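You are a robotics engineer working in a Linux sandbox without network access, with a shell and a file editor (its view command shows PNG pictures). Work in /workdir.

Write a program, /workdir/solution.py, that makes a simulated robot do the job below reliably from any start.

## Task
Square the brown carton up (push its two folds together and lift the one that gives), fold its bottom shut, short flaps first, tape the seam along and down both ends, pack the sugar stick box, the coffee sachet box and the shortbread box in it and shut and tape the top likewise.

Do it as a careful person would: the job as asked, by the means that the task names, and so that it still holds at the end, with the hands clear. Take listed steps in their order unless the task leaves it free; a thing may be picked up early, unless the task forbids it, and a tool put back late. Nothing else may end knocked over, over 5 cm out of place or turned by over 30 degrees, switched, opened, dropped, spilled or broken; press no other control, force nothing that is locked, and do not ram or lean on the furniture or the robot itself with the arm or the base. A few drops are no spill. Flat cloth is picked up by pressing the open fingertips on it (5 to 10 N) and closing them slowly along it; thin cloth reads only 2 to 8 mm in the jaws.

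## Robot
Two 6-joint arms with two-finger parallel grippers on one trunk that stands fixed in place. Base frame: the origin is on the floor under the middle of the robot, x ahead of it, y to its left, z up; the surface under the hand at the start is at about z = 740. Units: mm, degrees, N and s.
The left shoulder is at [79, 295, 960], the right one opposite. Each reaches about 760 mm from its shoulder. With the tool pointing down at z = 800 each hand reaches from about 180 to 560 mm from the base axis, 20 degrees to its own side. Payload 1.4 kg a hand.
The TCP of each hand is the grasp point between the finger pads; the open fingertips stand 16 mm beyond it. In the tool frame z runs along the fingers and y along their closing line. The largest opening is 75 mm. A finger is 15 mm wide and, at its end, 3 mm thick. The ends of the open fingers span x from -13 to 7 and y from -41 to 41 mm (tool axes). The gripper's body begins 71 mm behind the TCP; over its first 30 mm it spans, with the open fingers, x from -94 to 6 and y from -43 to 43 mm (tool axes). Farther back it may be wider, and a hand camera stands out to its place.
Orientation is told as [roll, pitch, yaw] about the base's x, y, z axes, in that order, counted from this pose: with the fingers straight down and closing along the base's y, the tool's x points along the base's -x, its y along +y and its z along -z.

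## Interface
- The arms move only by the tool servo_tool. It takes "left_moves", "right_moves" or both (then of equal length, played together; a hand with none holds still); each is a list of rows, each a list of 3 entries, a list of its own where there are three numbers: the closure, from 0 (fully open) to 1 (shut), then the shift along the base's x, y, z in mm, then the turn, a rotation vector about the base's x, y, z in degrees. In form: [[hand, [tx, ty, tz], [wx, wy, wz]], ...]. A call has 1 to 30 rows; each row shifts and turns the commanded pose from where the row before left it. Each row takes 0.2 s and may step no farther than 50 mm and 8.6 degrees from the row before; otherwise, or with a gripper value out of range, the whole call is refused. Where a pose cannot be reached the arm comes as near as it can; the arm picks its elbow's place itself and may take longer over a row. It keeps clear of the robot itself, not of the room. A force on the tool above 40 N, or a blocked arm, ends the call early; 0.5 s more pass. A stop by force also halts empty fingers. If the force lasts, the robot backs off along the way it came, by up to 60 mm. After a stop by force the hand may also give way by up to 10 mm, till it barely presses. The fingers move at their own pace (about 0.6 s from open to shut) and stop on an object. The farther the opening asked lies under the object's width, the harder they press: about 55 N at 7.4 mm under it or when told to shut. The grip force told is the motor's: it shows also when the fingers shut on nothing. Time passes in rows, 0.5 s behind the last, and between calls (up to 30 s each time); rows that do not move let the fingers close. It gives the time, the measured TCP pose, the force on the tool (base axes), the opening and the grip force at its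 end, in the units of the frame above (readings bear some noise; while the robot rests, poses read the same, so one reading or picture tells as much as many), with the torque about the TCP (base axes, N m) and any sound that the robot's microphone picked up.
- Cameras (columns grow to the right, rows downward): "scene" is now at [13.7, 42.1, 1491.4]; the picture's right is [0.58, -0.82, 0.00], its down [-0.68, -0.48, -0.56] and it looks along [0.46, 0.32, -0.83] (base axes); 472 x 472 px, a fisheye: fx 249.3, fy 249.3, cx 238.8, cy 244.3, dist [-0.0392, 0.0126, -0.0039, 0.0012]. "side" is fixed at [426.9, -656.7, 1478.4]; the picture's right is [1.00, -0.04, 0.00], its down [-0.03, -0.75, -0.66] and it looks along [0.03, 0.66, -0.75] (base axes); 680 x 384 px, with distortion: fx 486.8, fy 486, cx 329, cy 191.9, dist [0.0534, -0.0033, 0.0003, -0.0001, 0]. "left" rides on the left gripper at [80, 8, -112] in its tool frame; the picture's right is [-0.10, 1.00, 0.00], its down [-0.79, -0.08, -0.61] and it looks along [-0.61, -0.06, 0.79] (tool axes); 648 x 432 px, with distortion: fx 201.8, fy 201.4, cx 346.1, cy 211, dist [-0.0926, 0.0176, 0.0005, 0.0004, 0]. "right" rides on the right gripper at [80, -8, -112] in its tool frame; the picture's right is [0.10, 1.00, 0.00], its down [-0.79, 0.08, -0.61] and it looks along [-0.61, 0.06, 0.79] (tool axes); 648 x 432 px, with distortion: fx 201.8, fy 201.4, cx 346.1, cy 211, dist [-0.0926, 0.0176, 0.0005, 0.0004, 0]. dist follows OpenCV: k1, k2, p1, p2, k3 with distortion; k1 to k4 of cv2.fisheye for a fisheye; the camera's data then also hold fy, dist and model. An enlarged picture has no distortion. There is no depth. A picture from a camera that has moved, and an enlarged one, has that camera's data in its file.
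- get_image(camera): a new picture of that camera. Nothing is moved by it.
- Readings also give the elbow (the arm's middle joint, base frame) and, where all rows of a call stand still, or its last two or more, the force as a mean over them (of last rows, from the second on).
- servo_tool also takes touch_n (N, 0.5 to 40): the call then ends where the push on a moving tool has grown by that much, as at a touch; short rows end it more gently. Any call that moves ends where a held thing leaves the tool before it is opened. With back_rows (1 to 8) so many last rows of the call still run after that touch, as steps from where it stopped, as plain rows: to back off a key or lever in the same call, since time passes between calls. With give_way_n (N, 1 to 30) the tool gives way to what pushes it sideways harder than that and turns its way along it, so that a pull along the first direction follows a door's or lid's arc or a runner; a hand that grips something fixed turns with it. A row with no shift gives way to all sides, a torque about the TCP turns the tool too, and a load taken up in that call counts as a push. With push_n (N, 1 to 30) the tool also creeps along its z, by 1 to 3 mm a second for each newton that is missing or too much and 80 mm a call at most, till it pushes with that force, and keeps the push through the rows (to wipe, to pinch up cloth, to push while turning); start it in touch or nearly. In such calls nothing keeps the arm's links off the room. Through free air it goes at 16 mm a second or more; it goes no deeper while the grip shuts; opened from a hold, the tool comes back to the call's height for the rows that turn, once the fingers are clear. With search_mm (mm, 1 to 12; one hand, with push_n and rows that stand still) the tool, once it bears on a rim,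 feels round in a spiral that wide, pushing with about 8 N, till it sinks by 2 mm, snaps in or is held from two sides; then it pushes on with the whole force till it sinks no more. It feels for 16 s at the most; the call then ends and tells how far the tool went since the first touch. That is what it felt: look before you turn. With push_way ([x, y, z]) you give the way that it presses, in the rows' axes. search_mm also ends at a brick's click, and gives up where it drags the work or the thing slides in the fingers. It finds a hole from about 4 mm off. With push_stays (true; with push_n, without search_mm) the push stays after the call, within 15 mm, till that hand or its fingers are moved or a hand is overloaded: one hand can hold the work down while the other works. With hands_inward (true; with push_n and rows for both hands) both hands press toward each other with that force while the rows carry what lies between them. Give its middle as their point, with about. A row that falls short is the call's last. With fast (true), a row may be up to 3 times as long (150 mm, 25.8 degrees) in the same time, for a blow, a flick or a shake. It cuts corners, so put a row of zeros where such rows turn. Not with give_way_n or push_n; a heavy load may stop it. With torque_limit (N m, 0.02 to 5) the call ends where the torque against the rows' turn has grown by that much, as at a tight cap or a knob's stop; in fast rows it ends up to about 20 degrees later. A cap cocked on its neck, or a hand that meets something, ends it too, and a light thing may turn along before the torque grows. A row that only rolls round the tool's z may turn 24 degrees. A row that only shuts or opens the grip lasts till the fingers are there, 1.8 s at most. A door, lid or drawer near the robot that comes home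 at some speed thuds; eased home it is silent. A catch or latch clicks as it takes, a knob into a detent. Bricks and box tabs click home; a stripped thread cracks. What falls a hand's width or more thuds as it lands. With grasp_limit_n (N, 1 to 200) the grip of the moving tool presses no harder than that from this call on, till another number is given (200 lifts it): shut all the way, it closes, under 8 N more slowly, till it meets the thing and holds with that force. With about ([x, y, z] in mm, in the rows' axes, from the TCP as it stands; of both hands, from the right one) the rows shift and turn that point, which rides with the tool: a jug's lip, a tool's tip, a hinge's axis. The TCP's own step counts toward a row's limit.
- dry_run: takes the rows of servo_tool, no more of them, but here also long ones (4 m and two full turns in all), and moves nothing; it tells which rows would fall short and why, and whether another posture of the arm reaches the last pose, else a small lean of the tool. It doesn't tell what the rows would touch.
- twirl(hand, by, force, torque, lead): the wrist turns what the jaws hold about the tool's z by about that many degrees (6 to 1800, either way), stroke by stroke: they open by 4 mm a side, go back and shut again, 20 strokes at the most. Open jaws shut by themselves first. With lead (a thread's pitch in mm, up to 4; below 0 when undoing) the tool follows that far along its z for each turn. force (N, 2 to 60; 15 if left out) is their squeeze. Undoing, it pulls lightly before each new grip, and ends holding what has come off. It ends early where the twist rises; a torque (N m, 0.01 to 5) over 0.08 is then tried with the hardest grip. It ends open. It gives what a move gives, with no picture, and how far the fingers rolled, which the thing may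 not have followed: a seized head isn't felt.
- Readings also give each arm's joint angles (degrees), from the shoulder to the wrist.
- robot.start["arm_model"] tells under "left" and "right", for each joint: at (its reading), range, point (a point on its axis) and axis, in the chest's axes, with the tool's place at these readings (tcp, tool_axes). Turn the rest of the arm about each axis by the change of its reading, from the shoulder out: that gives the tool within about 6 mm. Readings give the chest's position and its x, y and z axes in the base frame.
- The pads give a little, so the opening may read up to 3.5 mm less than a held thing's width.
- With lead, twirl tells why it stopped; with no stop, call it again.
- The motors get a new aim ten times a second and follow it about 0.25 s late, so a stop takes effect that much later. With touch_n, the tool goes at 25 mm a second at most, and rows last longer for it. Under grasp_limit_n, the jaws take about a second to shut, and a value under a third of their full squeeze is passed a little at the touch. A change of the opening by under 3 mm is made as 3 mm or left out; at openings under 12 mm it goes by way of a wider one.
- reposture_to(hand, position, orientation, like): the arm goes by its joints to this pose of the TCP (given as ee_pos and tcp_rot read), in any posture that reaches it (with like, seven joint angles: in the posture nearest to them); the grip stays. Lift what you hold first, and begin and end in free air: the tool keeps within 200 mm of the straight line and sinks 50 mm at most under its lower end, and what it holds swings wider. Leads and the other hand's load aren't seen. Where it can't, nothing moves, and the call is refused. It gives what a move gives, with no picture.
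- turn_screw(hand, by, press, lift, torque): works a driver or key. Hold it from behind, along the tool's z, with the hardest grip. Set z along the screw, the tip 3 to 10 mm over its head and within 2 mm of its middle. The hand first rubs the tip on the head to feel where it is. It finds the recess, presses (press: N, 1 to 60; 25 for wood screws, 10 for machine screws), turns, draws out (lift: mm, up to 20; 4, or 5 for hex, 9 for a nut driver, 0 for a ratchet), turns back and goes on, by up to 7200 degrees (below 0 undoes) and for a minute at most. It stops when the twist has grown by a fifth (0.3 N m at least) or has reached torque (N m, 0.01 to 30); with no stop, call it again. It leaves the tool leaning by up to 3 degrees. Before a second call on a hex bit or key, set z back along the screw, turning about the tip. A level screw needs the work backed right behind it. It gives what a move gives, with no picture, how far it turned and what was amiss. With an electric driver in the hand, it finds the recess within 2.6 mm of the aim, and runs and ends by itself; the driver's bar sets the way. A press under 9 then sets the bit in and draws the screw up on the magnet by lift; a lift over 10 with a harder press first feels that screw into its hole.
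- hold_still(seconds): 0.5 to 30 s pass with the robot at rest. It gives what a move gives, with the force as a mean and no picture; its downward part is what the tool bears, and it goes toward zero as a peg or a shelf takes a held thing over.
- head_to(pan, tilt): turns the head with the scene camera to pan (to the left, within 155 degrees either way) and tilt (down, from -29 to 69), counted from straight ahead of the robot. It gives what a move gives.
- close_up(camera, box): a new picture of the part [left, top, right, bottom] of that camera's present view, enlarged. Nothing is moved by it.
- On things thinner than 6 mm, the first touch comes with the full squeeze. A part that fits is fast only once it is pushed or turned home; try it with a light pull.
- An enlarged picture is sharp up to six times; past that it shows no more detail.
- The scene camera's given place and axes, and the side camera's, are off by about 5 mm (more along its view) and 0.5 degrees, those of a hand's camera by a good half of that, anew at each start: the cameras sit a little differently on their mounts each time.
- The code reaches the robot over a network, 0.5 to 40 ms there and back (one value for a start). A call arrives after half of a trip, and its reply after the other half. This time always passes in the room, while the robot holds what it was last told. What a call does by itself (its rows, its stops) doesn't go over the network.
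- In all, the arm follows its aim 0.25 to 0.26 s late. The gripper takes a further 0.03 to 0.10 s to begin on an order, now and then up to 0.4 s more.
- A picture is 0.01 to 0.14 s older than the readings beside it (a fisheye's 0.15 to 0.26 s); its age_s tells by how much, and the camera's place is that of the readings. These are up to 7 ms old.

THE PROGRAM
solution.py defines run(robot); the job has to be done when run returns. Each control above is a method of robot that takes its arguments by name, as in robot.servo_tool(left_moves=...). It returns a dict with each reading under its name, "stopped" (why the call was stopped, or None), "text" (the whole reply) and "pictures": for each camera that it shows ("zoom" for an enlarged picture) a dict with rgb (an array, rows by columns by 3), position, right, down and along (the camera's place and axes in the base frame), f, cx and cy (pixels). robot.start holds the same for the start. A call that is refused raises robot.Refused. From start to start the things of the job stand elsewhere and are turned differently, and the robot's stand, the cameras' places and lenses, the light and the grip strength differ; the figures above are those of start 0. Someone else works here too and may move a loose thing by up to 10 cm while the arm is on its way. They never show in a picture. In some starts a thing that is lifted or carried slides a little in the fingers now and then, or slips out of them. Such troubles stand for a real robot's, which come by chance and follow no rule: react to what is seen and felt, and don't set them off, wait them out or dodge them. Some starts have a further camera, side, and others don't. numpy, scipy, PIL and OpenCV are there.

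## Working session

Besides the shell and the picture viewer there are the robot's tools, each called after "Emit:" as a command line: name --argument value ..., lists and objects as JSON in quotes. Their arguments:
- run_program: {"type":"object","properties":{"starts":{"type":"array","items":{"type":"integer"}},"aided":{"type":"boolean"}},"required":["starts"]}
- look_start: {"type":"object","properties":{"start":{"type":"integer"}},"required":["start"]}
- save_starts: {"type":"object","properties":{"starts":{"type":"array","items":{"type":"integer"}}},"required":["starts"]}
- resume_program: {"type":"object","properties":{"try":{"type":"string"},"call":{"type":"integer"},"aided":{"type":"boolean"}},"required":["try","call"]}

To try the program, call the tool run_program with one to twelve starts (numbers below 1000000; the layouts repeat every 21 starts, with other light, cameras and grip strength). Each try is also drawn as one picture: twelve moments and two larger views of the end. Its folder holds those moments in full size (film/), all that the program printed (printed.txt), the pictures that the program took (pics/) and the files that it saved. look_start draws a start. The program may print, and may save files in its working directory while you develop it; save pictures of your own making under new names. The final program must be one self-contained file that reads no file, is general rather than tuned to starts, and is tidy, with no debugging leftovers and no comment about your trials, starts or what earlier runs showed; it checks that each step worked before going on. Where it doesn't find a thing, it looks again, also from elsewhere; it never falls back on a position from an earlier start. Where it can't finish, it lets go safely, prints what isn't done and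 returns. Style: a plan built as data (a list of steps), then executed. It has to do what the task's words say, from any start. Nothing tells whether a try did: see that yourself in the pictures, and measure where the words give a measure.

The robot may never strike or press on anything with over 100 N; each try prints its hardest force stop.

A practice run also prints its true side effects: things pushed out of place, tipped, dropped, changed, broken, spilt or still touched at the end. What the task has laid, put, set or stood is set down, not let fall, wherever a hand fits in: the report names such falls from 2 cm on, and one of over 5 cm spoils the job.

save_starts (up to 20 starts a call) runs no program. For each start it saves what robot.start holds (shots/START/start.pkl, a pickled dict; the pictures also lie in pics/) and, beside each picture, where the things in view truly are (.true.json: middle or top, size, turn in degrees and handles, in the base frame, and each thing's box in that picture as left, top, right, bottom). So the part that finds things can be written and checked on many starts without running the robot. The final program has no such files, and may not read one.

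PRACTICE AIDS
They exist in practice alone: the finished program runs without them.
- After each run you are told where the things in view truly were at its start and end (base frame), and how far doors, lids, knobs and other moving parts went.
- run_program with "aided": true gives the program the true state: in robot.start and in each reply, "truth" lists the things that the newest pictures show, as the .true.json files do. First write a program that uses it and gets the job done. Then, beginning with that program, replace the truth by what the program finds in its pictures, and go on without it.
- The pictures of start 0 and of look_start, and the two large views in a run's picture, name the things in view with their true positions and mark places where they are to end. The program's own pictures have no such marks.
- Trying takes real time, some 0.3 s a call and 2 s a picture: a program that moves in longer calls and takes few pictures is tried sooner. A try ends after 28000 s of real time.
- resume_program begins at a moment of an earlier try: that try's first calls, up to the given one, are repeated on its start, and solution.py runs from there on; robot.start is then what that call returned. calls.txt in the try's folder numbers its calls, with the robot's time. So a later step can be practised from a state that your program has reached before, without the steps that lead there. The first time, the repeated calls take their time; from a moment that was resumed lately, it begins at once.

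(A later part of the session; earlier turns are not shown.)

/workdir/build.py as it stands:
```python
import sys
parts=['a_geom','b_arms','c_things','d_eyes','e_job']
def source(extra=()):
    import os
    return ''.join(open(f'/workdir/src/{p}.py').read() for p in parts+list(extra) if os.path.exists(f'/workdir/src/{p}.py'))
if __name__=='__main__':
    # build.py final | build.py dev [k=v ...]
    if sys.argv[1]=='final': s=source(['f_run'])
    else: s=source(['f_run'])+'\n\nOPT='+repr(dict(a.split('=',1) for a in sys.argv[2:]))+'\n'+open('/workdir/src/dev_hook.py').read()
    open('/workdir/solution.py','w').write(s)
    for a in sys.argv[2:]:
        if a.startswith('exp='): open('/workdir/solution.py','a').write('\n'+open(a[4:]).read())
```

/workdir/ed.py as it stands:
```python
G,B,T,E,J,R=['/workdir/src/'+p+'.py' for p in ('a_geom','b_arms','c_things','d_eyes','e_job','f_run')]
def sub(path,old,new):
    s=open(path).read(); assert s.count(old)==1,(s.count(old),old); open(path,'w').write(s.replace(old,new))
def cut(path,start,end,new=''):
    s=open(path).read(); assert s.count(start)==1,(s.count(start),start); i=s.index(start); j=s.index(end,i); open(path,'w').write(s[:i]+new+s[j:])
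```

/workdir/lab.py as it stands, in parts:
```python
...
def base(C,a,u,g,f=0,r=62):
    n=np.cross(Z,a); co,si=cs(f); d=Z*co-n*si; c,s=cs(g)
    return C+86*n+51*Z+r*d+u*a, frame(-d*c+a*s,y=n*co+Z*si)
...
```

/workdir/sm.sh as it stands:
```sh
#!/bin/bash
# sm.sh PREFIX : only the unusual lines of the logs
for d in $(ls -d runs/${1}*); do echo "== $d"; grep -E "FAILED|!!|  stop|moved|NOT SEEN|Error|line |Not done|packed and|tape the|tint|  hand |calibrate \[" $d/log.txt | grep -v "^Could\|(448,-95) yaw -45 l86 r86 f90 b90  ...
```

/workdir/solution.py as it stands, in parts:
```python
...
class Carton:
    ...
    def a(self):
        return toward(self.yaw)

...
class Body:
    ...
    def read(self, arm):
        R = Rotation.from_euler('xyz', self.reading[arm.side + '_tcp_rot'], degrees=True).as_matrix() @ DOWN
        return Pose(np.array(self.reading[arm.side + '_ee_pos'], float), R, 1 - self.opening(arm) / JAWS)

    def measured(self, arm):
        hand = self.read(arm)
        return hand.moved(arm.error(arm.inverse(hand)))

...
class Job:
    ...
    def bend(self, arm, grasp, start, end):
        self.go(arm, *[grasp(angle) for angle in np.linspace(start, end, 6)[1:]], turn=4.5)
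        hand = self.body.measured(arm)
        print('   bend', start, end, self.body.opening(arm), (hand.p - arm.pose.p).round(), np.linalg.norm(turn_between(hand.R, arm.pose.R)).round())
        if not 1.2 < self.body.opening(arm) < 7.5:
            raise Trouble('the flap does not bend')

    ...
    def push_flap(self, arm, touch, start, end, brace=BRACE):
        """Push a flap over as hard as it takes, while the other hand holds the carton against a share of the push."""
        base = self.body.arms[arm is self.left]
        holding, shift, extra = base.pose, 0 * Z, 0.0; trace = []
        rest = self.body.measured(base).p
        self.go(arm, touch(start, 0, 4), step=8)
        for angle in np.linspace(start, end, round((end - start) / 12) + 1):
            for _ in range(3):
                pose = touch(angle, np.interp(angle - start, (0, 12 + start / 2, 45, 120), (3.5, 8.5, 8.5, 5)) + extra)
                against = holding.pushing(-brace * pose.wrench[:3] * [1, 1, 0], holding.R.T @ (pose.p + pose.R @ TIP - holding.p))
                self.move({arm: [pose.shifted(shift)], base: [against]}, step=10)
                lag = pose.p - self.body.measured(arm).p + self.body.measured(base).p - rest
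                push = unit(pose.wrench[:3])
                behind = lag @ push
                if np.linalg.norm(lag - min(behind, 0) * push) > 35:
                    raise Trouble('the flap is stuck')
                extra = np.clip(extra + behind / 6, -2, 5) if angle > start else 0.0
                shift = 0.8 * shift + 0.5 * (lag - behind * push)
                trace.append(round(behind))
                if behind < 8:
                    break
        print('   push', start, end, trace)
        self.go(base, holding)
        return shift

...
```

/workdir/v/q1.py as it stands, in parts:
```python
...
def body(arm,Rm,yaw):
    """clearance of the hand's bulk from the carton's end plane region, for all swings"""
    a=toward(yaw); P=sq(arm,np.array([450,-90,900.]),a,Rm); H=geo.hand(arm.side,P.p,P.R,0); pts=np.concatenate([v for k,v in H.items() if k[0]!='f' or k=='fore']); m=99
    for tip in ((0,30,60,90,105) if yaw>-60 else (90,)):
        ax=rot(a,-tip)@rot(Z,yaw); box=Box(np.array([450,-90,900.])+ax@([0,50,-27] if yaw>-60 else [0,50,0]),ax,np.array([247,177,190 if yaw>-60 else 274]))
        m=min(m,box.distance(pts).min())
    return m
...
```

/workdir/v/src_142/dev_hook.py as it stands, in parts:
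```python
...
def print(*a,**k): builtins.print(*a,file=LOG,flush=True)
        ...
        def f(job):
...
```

Emit:
run_program --starts '[56,43,45,46,50,51]' --aided true

```text
start 56: the program ran to its end; ended at 1379 s after 644 calls; force stops 0; side effects: none; picture: runs/142_start56/film.png
truly, at the start (base frame, mm): brown carton middle [502.0, -170.0, 742.0], turned -94.0 degrees; sugar stick box middle [718.0, -134.0, 758.0], turned -38.0 degrees; brown carton inside top [458.0, -166.0, 828.0], turned -94.0 degrees; coffee sachet box middle [550.0, 93.0, 760.0], turned -94.0 degrees; shortbread box middle [672.0, 132.0, 757.0], turned 129.0 degrees; brown carton left bottom flap middle [415.0, -128.0, 749.0], turned to 0.0 degrees (shut 90.0, open 0.0); brown carton front bottom flap middle [408.0, -162.0, 742.0], turned to 0.0 degrees (shut 90.0, open 0.0); brown carton back bottom flap middle [395.0, -332.0, 752.0], turned to 0.0 degrees (shut 90.0, open 0.0); brown carton left wall middle [505.0, -135.0, 749.0], turned to 2.0 degrees (shut 90.0, open 0.0); brown carton right bottom flap middle [397.0, -367.0, 745.0], turned to -0.0 degrees (shut 90.0, open 0.0); brown carton back wall middle [489.0, -339.0, 752.0], turned to 178.0 degrees (shut 90.0, open 0.0); brown carton right wall middle [486.0, -374.0, 745.0], turned to 2.0 degrees (shut 90.0, open 0.0); brown carton left top flap middle [594.0, -142.0, 749.0], turned to 0.0 degrees (shut 90.0, open 0.0); brown carton front top flap middle [596.0, -177.0, 742.0], turned to 0.0 degrees (shut 90.0, open 0.0); brown carton back top flap middle [582.0, -346.0, 752.0], turned to 0.0 degrees (shut 90.0, open 0.0); brown carton right top flap middle [576.0, -381.0, 745.0], turned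 to -0.0 degrees (shut 90.0, open 0.0)
truly, at the end (base frame, mm): brown carton middle [485.0, -15.0, 792.0], turned -34.0 degrees; sugar stick box middle [504.0, -86.0, 765.0], turned -34.0 degrees; brown carton inside top [436.0, -86.0, 748.0], turned -34.0 degrees; coffee sachet box middle [451.0, -142.0, 767.0], turned -35.0 degrees; shortbread box middle [460.0, -145.0, 804.0], turned 147.0 degrees; brown carton back wall middle [389.0, -159.0, 792.0], turned to 90.7 degrees (shut 90.0, open 0.0); brown carton back top flap middle [413.0, -123.0, 843.0], turned to 90.1 degrees (shut 90.0, open 0.0); red tape gun middle [634.0, -614.0, 769.0], turned 19.0 degrees
truly, parts that move: brown carton left bottom flap turns from 90 (shut) to 0 (open) degrees: 0 at the start, 0 to 141.2 on the way, 89.7 at the end; brown carton front bottom flap turns from 90 (shut) to 0 (open) degrees: 0 at the start, -1.2 to 90.3 on the way, 90 at the end; brown carton back bottom flap turns from 90 (shut) to 0 (open) degrees: 0 at the start, -2.6 to 90.3 on the way, 90 at the end; brown carton left wall turns from 90 (shut) to 0 (open) degrees: 2 at the start, 2 to 135 on the way, 89.3 at the end; brown carton right bottom flap turns from 90 (shut) to 0 (open) degrees: -0 at the start, -0.4 to 97.7 on the way, 89.7 at the end; brown carton back wall turns from 90 (shut) to 0 (open) degrees: 178 at the start, 45 to 178 on the way, 90.7 at the end; brown carton right wall turns from 90 (shut) to 0 (open) degrees: 2 at the start, 2 to 135 on the way, 89.3 at the end; brown carton left top flap turns from 90 (shut) to 0 (open) degrees: 0 at the start, -4.1 to 142.5 on the way, 90 at the end
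0 troubles | The carton is packed and taped. | stops 0

start 43: the program ran to its end; ended at 1195 s after 571 calls; force stops 0; side effects: none; picture: runs/142_start43/film.png
truly, at the start (base frame, mm): brown carton middle [471.0, -60.0, 742.0], turned -88.0 degrees; sugar stick box middle [330.0, 179.0, 758.0], turned 31.0 degrees; brown carton inside top [427.0, -62.0, 828.0], turned -88.0 degrees; coffee sachet box middle [462.0, 197.0, 760.0], turned -97.0 degrees; shortbread box middle [582.0, 190.0, 757.0], turned 12.0 degrees; brown carton left bottom flap middle [380.0, -29.0, 749.0], turned to 0.0 degrees (shut 90.0, open 0.0); brown carton front bottom flap middle [377.0, -64.0, 742.0], turned to 0.0 degrees (shut 90.0, open 0.0); brown carton left wall middle [470.0, -25.0, 749.0], turned to 2.0 degrees (shut 90.0, open 0.0); brown carton back bottom flap middle [384.0, -234.0, 752.0], turned to 0.0 degrees (shut 90.0, open 0.0); brown carton right bottom flap middle [390.0, -269.0, 745.0], turned to -0.0 degrees (shut 90.0, open 0.0); brown carton back wall middle [478.0, -230.0, 752.0], turned to 178.0 degrees (shut 90.0, open 0.0); brown carton left top flap middle [559.0, -21.0, 749.0], turned to 0.0 degrees (shut 90.0, open 0.0); brown carton right wall middle [480.0, -265.0, 745.0], turned to 2.0 degrees (shut 90.0, open 0.0); brown carton front top flap middle [565.0, -56.0, 742.0], turned to 0.0 degrees (shut 90.0, open 0.0); brown carton back top flap middle [572.0, -226.0, 752.0], turned to 0.0 degrees (shut 90.0, open 0.0); brown carton right top flap middle [570.0, -261.0, 745.0], turned to -0.0 degrees (shut 90.0, open 0.0)
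truly, at the end (base frame, mm): brown carton middle [488.0, -14.0, 792.0], turned -36.0 degrees; sugar stick box middle [504.0, -87.0, 765.0], turned -37.0 degrees; brown carton inside top [437.0, -84.0, 748.0], turned -36.0 degrees; coffee sachet box middle [457.0, -145.0, 767.0], turned -35.0 degrees; shortbread box middle [463.0, -140.0, 804.0], turned -35.0 degrees; red tape gun middle [599.0, -472.0, 769.0], turned 15.0 degrees; brown carton back wall middle [389.0, -156.0, 792.0], turned to 91.2 degrees (shut 90.0, open 0.0); brown carton back top flap middle [414.0, -121.0, 843.0], turned to 90.2 degrees (shut 90.0, open 0.0)
truly, parts that move: brown carton left bottom flap turns from 90 (shut) to 0 (open) degrees: 0 at the start, 0 to 142.5 on the way, 89.7 at the end; brown carton front bottom flap turns from 90 (shut) to 0 (open) degrees: 0 at the start, -0.9 to 90.3 on the way, 90 at the end; brown carton left wall turns from 90 (shut) to 0 (open) degrees: 2 at the start, 2 to 135 on the way, 88.8 at the end; brown carton back bottom flap turns from 90 (shut) to 0 (open) degrees: 0 at the start, -2.8 to 90.3 on the way, 90 at the end; brown carton right bottom flap turns from 90 (shut) to 0 (open) degrees: -0 at the start, -0.2 to 99.8 on the way, 89.7 at the end; brown carton back wall turns from 90 (shut) to 0 (open) degrees: 178 at the start, 45 to 178 on the way, 91.2 at the end; brown carton left top flap turns from 90 (shut) to 0 (open) degrees: 0 at the start, 0 to 144.8 on the way, 90 at the end; brown carton right wall turns from 90 (shut) to 0 (open) degrees: 2 at the start, 2 to 135 on the way, 88.8 at the end
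0 troubles | The carton is packed and taped. | stops 0

start 45: the program ran to its end; ended at 1240 s after 603 calls; force stops 0; side effects: none; picture: runs/142_start45/film.png
truly, at the start (base frame, mm): brown carton middle [495.0, -15.0, 742.0], turned -90.0 degrees; sugar stick box middle [438.0, 166.0, 758.0], turned 31.0 degrees; brown carton inside top [450.0, -15.0, 828.0], turned -90.0 degrees; coffee sachet box middle [497.0, 315.0, 760.0], turned 73.0 degrees; shortbread box middle [648.0, 229.0, 757.0], turned 134.0 degrees; brown carton front bottom flap middle [401.0, -15.0, 742.0], turned to 0.0 degrees (shut 90.0, open 0.0); brown carton left bottom flap middle [405.0, 20.0, 749.0], turned to 0.0 degrees (shut 90.0, open 0.0); brown carton back bottom flap middle [401.0, -185.0, 752.0], turned to 0.0 degrees (shut 90.0, open 0.0); brown carton left wall middle [495.0, 20.0, 749.0], turned to 2.0 degrees (shut 90.0, open 0.0); brown carton right bottom flap middle [405.0, -220.0, 745.0], turned to -0.0 degrees (shut 90.0, open 0.0); brown carton back wall middle [495.0, -185.0, 752.0], turned to 178.0 degrees (shut 90.0, open 0.0); brown carton left top flap middle [585.0, 20.0, 749.0], turned to 0.0 degrees (shut 90.0, open 0.0); brown carton right wall middle [495.0, -220.0, 745.0], turned to 2.0 degrees (shut 90.0, open 0.0); brown carton front top flap middle [589.0, -15.0, 742.0], turned to 0.0 degrees (shut 90.0, open 0.0); brown carton back top flap middle [589.0, -185.0, 752.0], turned to 0.0 degrees (shut 90.0, open 0.0); brown carton right top flap middle [585.0, -220.0, 745.0], turned to -0.0 degrees (shut 90.0, open 0.0)
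truly, at the end (base frame, mm): brown carton middle [491.0, -11.0, 792.0], turned -36.0 degrees; sugar stick box middle [510.0, -82.0, 765.0], turned -36.0 degrees; brown carton inside top [439.0, -81.0, 748.0], turned -36.0 degrees; coffee sachet box middle [466.0, -147.0, 767.0], turned -35.0 degrees; shortbread box middle [466.0, -139.0, 804.0], turned 144.0 degrees; red tape gun middle [542.0, -470.0, 769.0], turned 8.0 degrees; brown carton back wall middle [393.0, -155.0, 792.0], turned to 92.0 degrees (shut 90.0, open 0.0)
truly, parts that move: brown carton front bottom flap turns from 90 (shut) to 0 (open) degrees: 0 at the start, -0.9 to 90.3 on the way, 90 at the end; brown carton left bottom flap turns from 90 (shut) to 0 (open) degrees: 0 at the start, 0 to 141.7 on the way, 89.7 at the end; brown carton back bottom flap turns from 90 (shut) to 0 (open) degrees: 0 at the start, -3.2 to 90.3 on the way, 90 at the end; brown carton left wall turns from 90 (shut) to 0 (open) degrees: 2 at the start, 2 to 135 on the way, 88 at the end; brown carton right bottom flap turns from 90 (shut) to 0 (open) degrees: -0 at the start, -0.1 to 103.7 on the way, 89.7 at the end; brown carton back wall turns from 90 (shut) to 0 (open) degrees: 178 at the start, 45 to 178 on the way, 92 at the end; brown carton left top flap turns from 90 (shut) to 0 (open) degrees: 0 at the start, 0 to 142.6 on the way, 89.9 at the end; brown carton right wall turns from 90 (shut) to 0 (open) degrees: 2 at the start, 2 to 135 on the way, 88 at the end
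0 troubles | The carton is packed and taped. | stops 0

start 46: the program ran to its end; ended at 1246 s after 606 calls; force stops 0; side effects: none; picture: runs/142_start46/film.png
truly, at the start (base frame, mm): brown carton middle [493.0, -203.0, 742.0], turned -102.0 degrees; sugar stick box middle [353.0, 84.0, 758.0], turned -157.0 degrees; brown carton inside top [449.0, -193.0, 828.0], turned -102.0 degrees; coffee sachet box middle [551.0, 236.0, 760.0], turned 145.0 degrees; shortbread box middle [474.0, 51.0, 757.0], turned -87.0 degrees; brown carton front bottom flap middle [401.0, -183.0, 742.0], turned to 0.0 degrees (shut 90.0, open 0.0); brown carton back bottom flap middle [365.0, -349.0, 752.0], turned to 0.0 degrees (shut 90.0, open 0.0); brown carton left bottom flap middle [412.0, -149.0, 749.0], turned to 0.0 degrees (shut 90.0, open 0.0); brown carton right bottom flap middle [361.0, -384.0, 745.0], turned to -0.0 degrees (shut 90.0, open 0.0); brown carton left wall middle [500.0, -169.0, 749.0], turned to 2.0 degrees (shut 90.0, open 0.0); brown carton back wall middle [457.0, -369.0, 752.0], turned to 178.0 degrees (shut 90.0, open 0.0); brown carton right wall middle [449.0, -403.0, 745.0], turned to 2.0 degrees (shut 90.0, open 0.0); brown carton left top flap middle [588.0, -188.0, 749.0], turned to 0.0 degrees (shut 90.0, open 0.0); brown carton front top flap middle [585.0, -223.0, 742.0], turned to 0.0 degrees (shut 90.0, open 0.0); brown carton back top flap middle [548.0, -389.0, 752.0], turned to 0.0 degrees (shut 90.0, open 0.0); brown carton right top flap middle [537.0, -422.0, 745.0], turned to -0.0 degrees (shut 90.0, open 0.0)
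truly, at the end (base frame, mm): brown carton middle [487.0, -12.0, 792.0], turned -36.0 degrees; sugar stick box middle [499.0, -81.0, 765.0], turned 144.0 degrees; brown carton inside top [436.0, -82.0, 748.0], turned -36.0 degrees; coffee sachet box middle [457.0, -143.0, 767.0], turned 145.0 degrees; shortbread box middle [463.0, -139.0, 804.0], turned -35.0 degrees; red tape gun middle [551.0, -651.0, 769.0], turned 9.0 degrees; brown carton back wall middle [389.0, -156.0, 792.0], turned to 92.1 degrees (shut 90.0, open 0.0)
truly, parts that move: brown carton front bottom flap turns from 90 (shut) to 0 (open) degrees: 0 at the start, -0.4 to 90.3 on the way, 90 at the end; brown carton back bottom flap turns from 90 (shut) to 0 (open) degrees: 0 at the start, -3.4 to 90.3 on the way, 90 at the end; brown carton left bottom flap turns from 90 (shut) to 0 (open) degrees: 0 at the start, 0 to 143.3 on the way, 89.7 at the end; brown carton right bottom flap turns from 90 (shut) to 0 (open) degrees: -0 at the start, -0 to 100.5 on the way, 89.7 at the end; brown carton left wall turns from 90 (shut) to 0 (open) degrees: 2 at the start, 2 to 135 on the way, 87.9 at the end; brown carton back wall turns from 90 (shut) to 0 (open) degrees: 178 at the start, 45 to 178 on the way, 92.1 at the end; brown carton right wall turns from 90 (shut) to 0 (open) degrees: 2 at the start, 2 to 135 on the way, 87.9 at the end; brown carton left top flap turns from 90 (shut) to 0 (open) degrees: 0 at the start, 0 to 144.1 on the way, 90 at the end
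0 troubles | The carton is packed and taped. | stops 0

start 50: the program ran to its end; ended at 1246 s after 607 calls; force stops 0; side effects: none; picture: runs/142_start50/film.png
truly, at the start (base frame, mm): brown carton middle [494.0, -222.0, 742.0], turned -95.0 degrees; sugar stick box middle [482.0, 182.0, 758.0], turned 104.0 degrees; brown carton inside top [449.0, -217.0, 828.0], turned -95.0 degrees; coffee sachet box middle [521.0, 38.0, 760.0], turned 155.0 degrees; shortbread box middle [616.0, 170.0, 757.0], turned 24.0 degrees; brown carton left bottom flap middle [408.0, -178.0, 749.0], turned to 0.0 degrees (shut 90.0, open 0.0); brown carton front bottom flap middle [400.0, -213.0, 742.0], turned to 0.0 degrees (shut 90.0, open 0.0); brown carton left wall middle [497.0, -187.0, 749.0], turned to 2.0 degrees (shut 90.0, open 0.0); brown carton back bottom flap middle [384.0, -382.0, 752.0], turned to 0.0 degrees (shut 90.0, open 0.0); brown carton right bottom flap middle [385.0, -417.0, 745.0], turned to -0.0 degrees (shut 90.0, open 0.0); brown carton back wall middle [477.0, -391.0, 752.0], turned to 178.0 degrees (shut 90.0, open 0.0); brown carton left top flap middle [587.0, -195.0, 749.0], turned to 0.0 degrees (shut 90.0, open 0.0); brown carton front top flap middle [587.0, -231.0, 742.0], turned to 0.0 degrees (shut 90.0, open 0.0); brown carton right wall middle [474.0, -426.0, 745.0], turned to 2.0 degrees (shut 90.0, open 0.0); brown carton back top flap middle [571.0, -400.0, 752.0], turned to 0.0 degrees (shut 90.0, open 0.0)
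truly, at the end (base frame, mm): brown carton middle [491.0, -10.0, 792.0], turned -36.0 degrees; sugar stick box middle [511.0, -81.0, 765.0], turned 145.0 degrees; brown carton inside top [440.0, -81.0, 748.0], turned -36.0 degrees; coffee sachet box middle [462.0, -143.0, 767.0], turned 144.0 degrees; shortbread box middle [464.0, -139.0, 804.0], turned -35.0 degrees; red tape gun middle [500.0, -628.0, 769.0], turned 17.0 degrees; brown carton back wall middle [391.0, -153.0, 792.0], turned to 90.9 degrees (shut 90.0, open 0.0)
truly, parts that move: brown carton left bottom flap turns from 90 (shut) to 0 (open) degrees: 0 at the start, 0 to 140.8 on the way, 89.7 at the end; brown carton front bottom flap turns from 90 (shut) to 0 (open) degrees: 0 at the start, -0.7 to 90.3 on the way, 90 at the end; brown carton left wall turns from 90 (shut) to 0 (open) degrees: 2 at the start, 2 to 135 on the way, 89.1 at the end; brown carton back bottom flap turns from 90 (shut) to 0 (open) degrees: 0 at the start, -3.4 to 90.3 on the way, 90 at the end; brown carton right bottom flap turns from 90 (shut) to 0 (open) degrees: -0 at the start, -0 to 96.2 on the way, 89.7 at the end; brown carton back wall turns from 90 (shut) to 0 (open) degrees: 178 at the start, 45 to 178 on the way, 90.9 at the end; brown carton left top flap turns from 90 (shut) to 0 (open) degrees: 0 at the start, 0 to 139.3 on the way, 89.9 at the end; brown carton front top flap turns from 90 (shut) to 0 (open) degrees: 0 at the start, -3.3 to 90.3 on the way, 90.2 at the end
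0 troubles | The carton is packed and taped. | stops 0

start 51: the program ran to its end; ended at 1296 s after 627 calls; force stops 0; side effects: none; picture: runs/142_start51/film.png
truly, at the start (base frame, mm): brown carton middle [349.0, -172.0, 742.0], turned -77.0 degrees; sugar stick box middle [351.0, 130.0, 758.0], turned 121.0 degrees; brown carton inside top [305.0, -182.0, 828.0], turned -77.0 degrees; coffee sachet box middle [514.0, 32.0, 760.0], turned 95.0 degrees; shortbread box middle [654.0, 10.0, 757.0], turned -157.0 degrees; brown carton left bottom flap middle [253.0, -158.0, 749.0], turned to 0.0 degrees (shut 90.0, open 0.0); brown carton front bottom flap middle [257.0, -193.0, 742.0], turned to 0.0 degrees (shut 90.0, open 0.0); brown carton left wall middle [341.0, -138.0, 749.0], turned to 2.0 degrees (shut 90.0, open 0.0); brown carton left top flap middle [429.0, -118.0, 749.0], turned to 0.0 degrees (shut 90.0, open 0.0); brown carton back bottom flap middle [294.0, -358.0, 752.0], turned to 0.0 degrees (shut 90.0, open 0.0); brown carton front top flap middle [440.0, -152.0, 742.0], turned to 0.0 degrees (shut 90.0, open 0.0); brown carton back wall middle [386.0, -338.0, 752.0], turned to 178.0 degrees (shut 90.0, open 0.0); brown carton back top flap middle [478.0, -317.0, 752.0], turned to 0.0 degrees (shut 90.0, open 0.0)
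truly, at the end (base frame, mm): brown carton middle [486.0, -14.0, 792.0], turned -36.0 degrees; sugar stick box middle [504.0, -86.0, 765.0], turned 145.0 degrees; brown carton inside top [435.0, -84.0, 748.0], turned -36.0 degrees; coffee sachet box middle [461.0, -149.0, 767.0], turned 143.0 degrees; shortbread box middle [462.0, -143.0, 804.0], turned 145.0 degrees; red tape gun middle [559.0, -593.0, 769.0], turned 21.0 degrees; brown carton back wall middle [389.0, -158.0, 792.0], turned to 92.1 degrees (shut 90.0, open 0.0); brown carton back top flap middle [415.0, -123.0, 843.0], turned to 90.2 degrees (shut 90.0, open 0.0)
truly, parts that move: brown carton left bottom flap turns from 90 (shut) to 0 (open) degrees: 0 at the start, 0 to 145.4 on the way, 89.7 at the end; brown carton front bottom flap turns from 90 (shut) to 0 (open) degrees: 0 at the start, -1 to 90.3 on the way, 90 at the end; brown carton left wall turns from 90 (shut) to 0 (open) degrees: 2 at the start, 2 to 135 on the way, 87.9 at the end; brown carton left top flap turns from 90 (shut) to 0 (open) degrees: 0 at the start, 0 to 145.8 on the way, 90 at the end; brown carton back bottom flap turns from 90 (shut) to 0 (open) degrees: 0 at the start, -2.8 to 90.3 on the way, 90 at the end; brown carton front top flap turns from 90 (shut) to 0 (open) degrees: 0 at the start, -3 to 90.3 on the way, 90.3 at the end; brown carton back wall turns from 90 (shut) to 0 (open) degrees: 178 at the start, 45 to 178 on the way, 92.1 at the end; brown carton back top flap turns from 90 (shut) to 0 (open) degrees: 0 at the start, -1.1 to 90.3 on the way, 90.2 at the end
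0 troubles | The carton is packed and taped. | stops 0
```

```bash
cd /workdir; ./sm.sh 142 | cut -c1-220
```

```text
== runs/142_start43
 see 9 calibrate [-1 -3.8 -4.9] [0.21, -0.24, 0.07]; hand left 12 0.9 max 11; hand right 12 0.91 max 9;14 #308 t=614 bottom: (444,-88) -34 18r 1snap
 tintmin 14; tintmin 16;28 #549 t=1149 top: (438,-85) -36 22r 4snap
 tintmin 12; tintmin 14;The carton is packed and taped.
== runs/142_start45
 see 9 calibrate [1.6 1.5 -4.7] [-0.2, -0.2, -0.78]; hand left 12 0.92 max 9; hand right 12 0.9 max 17;14 #338 t=665 bottom: (443,-86) -35 16r 0snap
 tintmin 14; tintmin 15;28 #580 t=1190 top: (442,-83) -36 20r 4snap
 tintmin 13; tintmin 15;The carton is packed and taped.
== runs/142_start46
 see 9 calibrate [0.2 2.4 6.2] [-0.1, -0.13, -0.21]; hand left 12 0.9 max 17; hand right 12 0.94 max 10;14 #336 t=665 bottom: (436,-88) -36 16r 0snap
 tintmin 13; tintmin 15;28 #584 t=1198 top: (438,-84) -36 18r 2snap
 tintmin 11; tintmin 15;The carton is packed and taped.
== runs/142_start50
 see 9 calibrate [1.2 1.2 -1.2] [-0.11, -0.03, -0.2]; hand left 12 0.87 max 9; hand right 12 0.94 max 9;14 #337 t=664 bottom: (443,-87) -35 20r 1snap
 tintmin 14; tintmin 16;28 #585 t=1198 top: (441,-82) -36 21r 2snap
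 tintmin 12; tintmin 15;The carton is packed and taped.
== runs/142_start51
 see 9 calibrate [-1.1 3.2 -1.9] [-0.35, -0.03, 0.29]; hand left 12 0.93 max 13; hand right 12 0.93 max 14; see 146 goods sho moved [-136.5 66.6]
14 #359 t=722 bottom: (437,-90) -36 20r 1snap
 tintmin 14; tintmin 14;28 #605 t=1246 top: (438,-86) -36 21r 2snap
 tintmin 11; tintmin 14;The carton is packed and taped.
== runs/142_start56
 see 9 calibrate [0.5 2.6 10 ] [-0.03, -0.08, -0.2]; hand left 12 0.86 max 23; hand right 12 0.91 max 14; see 130 goods sho moved [-32.8 -65.9]
 see 156 goods sug moved [-79.5 166.2]
 see 180 goods sug moved [-104.1 54.8]
14 #374 t=785 bottom: (438,-91) -35 19r 1snap
 tintmin 14; tintmin 14;28 #622 t=1327 top: (437,-87) -34 20r 2snap
 tintmin 13; tintmin 14;The carton is packed and taped.
```

```bash
cd /workdir; grep -E "^(14|15|16|28|29) " runs/142_start4[356]/log.txt | cut -c6-180; cat tp2.py | head -20; python3 tp2.py 142_start45; python3 tp2.py 142_start46;  python3 tp2.py 142_start50; cat v/sh.py; ls runs/142_start45/pics | sed -n '60,130p' | tr '\n' ' '
```

```text
142_start43/log.txt:14 #308 t=614 tape the bottom: (444,-88) yaw -34 l90 r90 f90 b90  rrrrrrrrrrrrrrrrrr snap
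142_start43/log.txt:15 #313 t=634 lay the tape gun beside the bottom: (444,-88) yaw -34 l90 r90 f90 b90  
142_start43/log.txt:16 #319 t=648 see that the bottom is taped: (444,-88) yaw -34 l90 r90 f90 b90  
142_start43/log.txt:28 #549 t=1149 tape the top: (438,-85) yaw -36 l90 r90 f90 b90  rr snapr snaprrrrrrrrrrrrrrrrrr snapr snap
142_start43/log.txt:29 #554 t=1169 lay the tape gun beside the top: (438,-85) yaw -36 l90 r90 f90 b90  
142_start45/log.txt:14 #338 t=665 tape the bottom: (443,-86) yaw -35 l90 r90 f90 b90  rrrrrrrrrrrrrrrr
142_start45/log.txt:15 #343 t=685 lay the tape gun beside the bottom: (443,-86) yaw -35 l90 r90 f90 b90   snap
142_start45/log.txt:16 #349 t=697 see that the bottom is taped: (443,-86) yaw -35 l90 r90 f90 b90  
142_start45/log.txt:28 #580 t=1190 tape the top: (442,-83) yaw -36 l90 r90 f90 b90  r snapr snaprrrrrrrrrrrrrrrrr snapr snap
142_start45/log.txt:29 #586 t=1212 lay the tape gun beside the top: (442,-83) yaw -36 l90 r90 f90 b90  
142_start46/log.txt:14 #336 t=665 tape the bottom: (436,-88) yaw -36 l90 r90 f90 b90  rrrrrrrrrrrrrrrr
142_start46/log.txt:15 #342 t=688 lay the tape gun beside the bottom: (436,-88) yaw -36 l90 r90 f90 b90   snap
142_start46/log.txt:16 #348 t=700 see that the bottom is taped: (436,-88) yaw -36 l90 r90 f90 b90  
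142_start46/log.txt:28 #584 t=1198 tape the top: (438,-84) yaw -36 l90 r90 f90 b90  rrrrrrrrrrrrrrrrr snapr snap
142_start46/log.txt:29 #589 t=1218 lay the tape gun beside the top: (438,-84) yaw -36 l90 r90 f90 b90  
import sys,glob,re
for r in sys.argv[1:]:
  for f in sorted(glob.glob(f'runs/{r}*/track.txt')):
    cur=''; 
    for l in list(open(f))+['0 x y']:
        w=l.split()
        if 'tape_seam' in w[2]:
            h=l.split('heard:')[1] if 'heard:' in l else ''
            t='r'*h.count('rip')+'S'*h.count('snap')
            cur+=('' if 'bring' in w[2] and not t else (t or '-')+' ') if w[1]=='servo' else '| '
            last=w[0]
        elif cur and w[1]=='servo': print(f.split('/')[1],last,cur); cur=''
142_start45 337 r - - - r rr - - r rr - rrrr r rrr - - r - - - - 
142_start45 579 r - rS rS r r r - r rr - rrrr - rrrr - - r rrS S - - 
142_start46 335 r - - - r r - - r rr - rrrr r rrr - r r - - - - 
142_start46 583 r - - - r r - - r rr - rrrr r rr r r r rrS S - - 
142_start50 336 r r r r r r - - r rr - rrrr - rrr r r r r S - - 
142_start50 584 r r r - rr r - - r rr - rrrr - rrr r r r rrS S - - 
"""sh.py RUN [scale] [cols] [names...]: contact sheet of a run's pictures"""
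import sys,glob,cv2,numpy as np
run=sys.argv[1]; H=int(sys.argv[2]); cols=int(sys.argv[3]); fs=sorted(glob.glob(f'/workdir/runs/{run}/pics/*.png'))
sel=[f for n in sys.argv[4:] for f in fs if n in f.split('/')[-1]]
ims=[]
for f in sel:
    im=cv2.imread(f); im=cv2.resize(im,(int(im.shape[1]*H/im.shape[0]),H),interpolation=cv2.INTER_CUBIC); cv2.putText(im,f.split('/')[-1][:-4],(3,14),0,.5,(0,255,255),1); ims.append(im)
rows=[np.hstack(ims[i:i+cols]) for i in range(0,len(ims),cols)]; W=max(r.shape[1] for r in rows)
cv2.imwrite('/workdir/v/a.png',np.vstack([np.pad(r,((0,0),(0,W-r.shape[1]),(0,0))) for r in rows]))
066_zoom.png 067_zoom.json 067_zoom.png 069_zoom.json 069_zoom.png 070_zoom.json 070_zoom.png 073_right.json 073_right.png 077_right.json 077_right.png 080_right.json 080_right.png 084_right.json 084_right.png 089_right.json 089_right.png 095_right.json 095_right.png 098_right.json 098_right.png 102_right.json 102_right.png 105_right.json 105_right.png 109_right.json 109_right.png 112_right.json 112_right.png 115_right.json 115_right.png 118_zoom.json 118_zoom.png 119_zoom.json 119_zoom.png 120_zoom.json 120_zoom.png 121_zoom.json 121_zoom.png 123_zoom.json 123_zoom.png 126_zoom.json 126_zoom.png 129_zoom.json 129_zoom.png 141_zoom.json 141_zoom.png 142_zoom.json 142_zoom.png 144_zoom.json 144_zoom.png 146_zoom.json 146_zoom.png 158_zoom.json 158_zoom.png 159_zoom.json 159_zoom.png 160_zoom.json 160_zoom.png 161_zoom.json 161_zoom.png 164_zoom.json 164_zoom.png 171_zoom.json 171_zoom.png 172_zoom.json 172_zoom.png 173_zoom.json 173_zoom.png 177_zoom.json 177_zoom.png 
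```

```bash
cd /workdir; grep -E "bare_top|bare_end|hand_view<bare" runs/142_start45/track.txt runs/142_start46/track.txt | cut -c1-80; ls runs/142_start45/pics | grep png | tr '\n' ' ' | grep -oE "(34[0-9]|58[0-9]|59[0-9])_[a-z]*" | tr '\n' ' '
```

```text
runs/142_start45/track.txt:345 close look<look<bare_top | (443,-86) yaw -35 l90 
runs/142_start45/track.txt:348 get_i hand_view<hv<bare_end | (443,-86) yaw -35 l
runs/142_start45/track.txt:588 close look<look<bare_top | (442,-83) yaw -36 l90 
runs/142_start45/track.txt:591 get_i hand_view<hv<bare_end | (442,-83) yaw -36 l
runs/142_start46/track.txt:344 close look<look<bare_top | (436,-88) yaw -36 l90 
runs/142_start46/track.txt:347 get_i hand_view<hv<bare_end | (436,-88) yaw -36 l
runs/142_start46/track.txt:591 close look<look<bare_top | (438,-84) yaw -36 l90 
runs/142_start46/track.txt:594 get_i hand_view<hv<bare_end | (438,-84) yaw -36 l
```

```bash
cd /workdir; ls runs/142_start45/pics | grep png | tr '\n' ' ' | grep -oE "(3[3-5][0-9]|5[89][0-9])_[a-z]*" | tr '\n' ' '; python3 - <<'EOF'
import cv2,glob,numpy as np
fs=sorted(glob.glob('/workdir/runs/142_start45/pics/*.png')); print([f.split('/')[-1] for f in fs if 'right' in f][-3:])
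EOF
python3 v/sh.py 142_start45 420 2 345_zoom 346_zoom $(ls runs/142_start45/pics | grep right.png | tail -2)
```

```text
332_zoom 335_zoom 345_zoom 346_zoom 588_zoom 592_zoom ['115_right.png', '394_right.png', '648_right.png']
```

View /workdir/v/a.png

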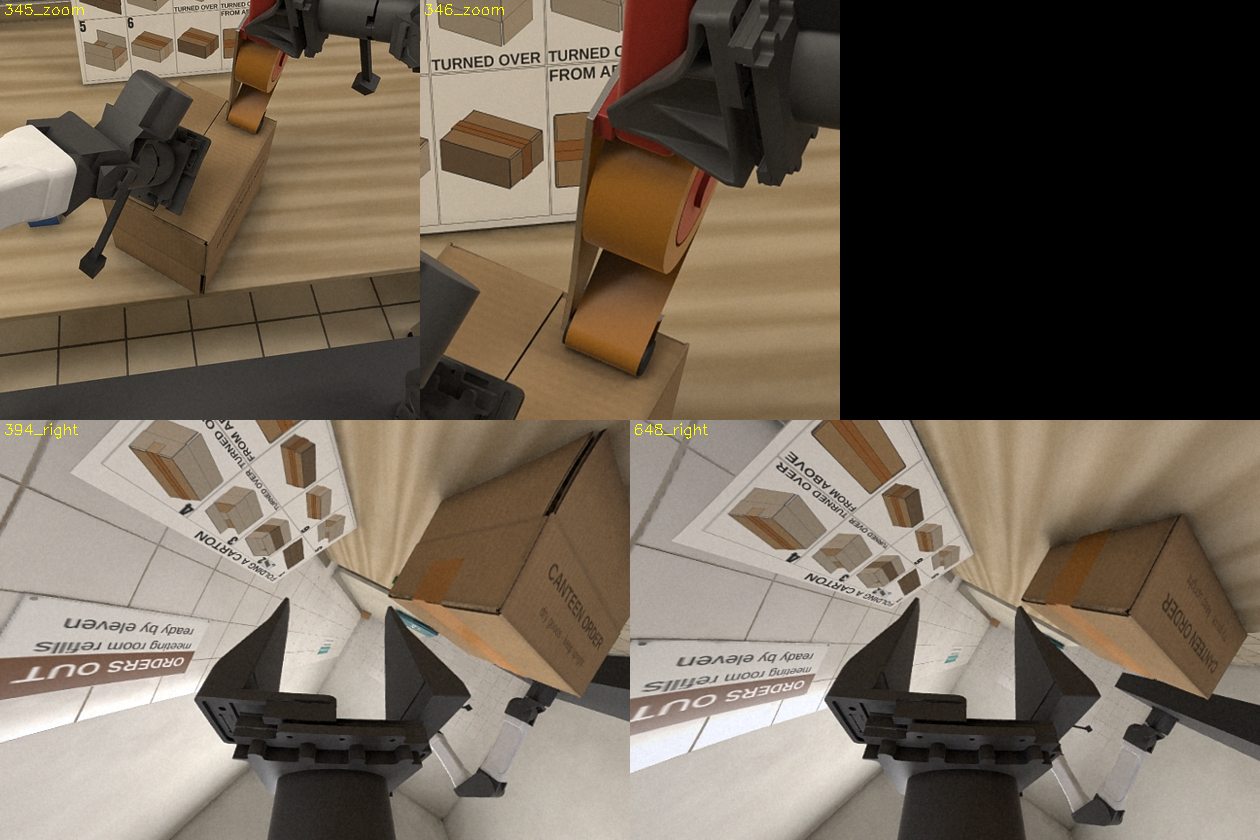

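```bash
cd /workdir; cat > /tmp/p.py <<'EOF'
from ed import *
import re
sub(J,"holding, shift, extra = base.pose, 0 * Z, 0.0; trace = []\n","holding, shift, extra = base.pose, 0 * Z, 0.0\n        trace = []  #D\n")
sub(J,"trace.append(round(behind))\n","trace.append(round(behind))  #D\n")
sub(J,"        hand = self.body.measured(arm)\n        print('   bend'","        hand = self.body.measured(arm)  #D\n        print('   bend'")
for p in (J,E):
    s=open(p).read(); s=re.sub(r"^( +print\('   .*)$",r"\1  #D",s,flags=re.M); open(p,'w').write(s)
s=open('build.py').read()
s=s.replace("if sys.argv[1]=='final': s=source(['f_run'])","if sys.argv[1]=='final': s=''.join(l for l in source(['f_run']).splitlines(True) if not l.rstrip().endswith('#D'))")
open('build.py','w').write(s)
EOF
python3 /tmp/p.py; python3 build.py final; grep -n "print(" solution.py; wc solution.py; python3 -m pyflakes solution.py 2>&1 | head; python3 - <<'EOF'
import ast,re
s=open('/workdir/solution.py').read(); t=ast.parse(s); names=set()
for n in ast.walk(t):
    if isinstance(n,(ast.FunctionDef,ast.ClassDef)): names.add(n.name)
    if isinstance(n,ast.Name) and isinstance(n.ctx,ast.Store): names.add(n.id)
    if isinstance(n,ast.Attribute) and isinstance(n.ctx,ast.Store): names.add(n.attr)
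    if isinstance(n,ast.alias): names.add(n.asname or n.name)
print([n for n in names if len(re.findall(r'\b'+re.escape(n)+r'\b',s))<2])
for f in ast.walk(t):
    if isinstance(f,ast.FunctionDef):
        st={n.id for n in ast.walk(f) if isinstance(n,ast.Name) and isinstance(n.ctx,ast.Store)}|{a.arg for a in f.args.args}; ld={n.id for n in ast.walk(f) if isinstance(n,ast.Name) and isinstance(n.ctx,ast.Load)}
        if st-ld-{'_'}: print(f.name,st-ld)
print(max(map(len,s.split('\n'))), sum(len(l)>140 for l in s.split('\n')))
EOF
```

```text
2034:            print(f'Could not {step.name}: {trouble}.')
2038:                print('Not done:', ', '.join(step.name for step in dict.fromkeys(steps)) + '.')
2041:    print('The carton is packed and taped.')
  2041  12221 103041 solution.py
python3.13: No module named pyflakes
['run']
154 8
```

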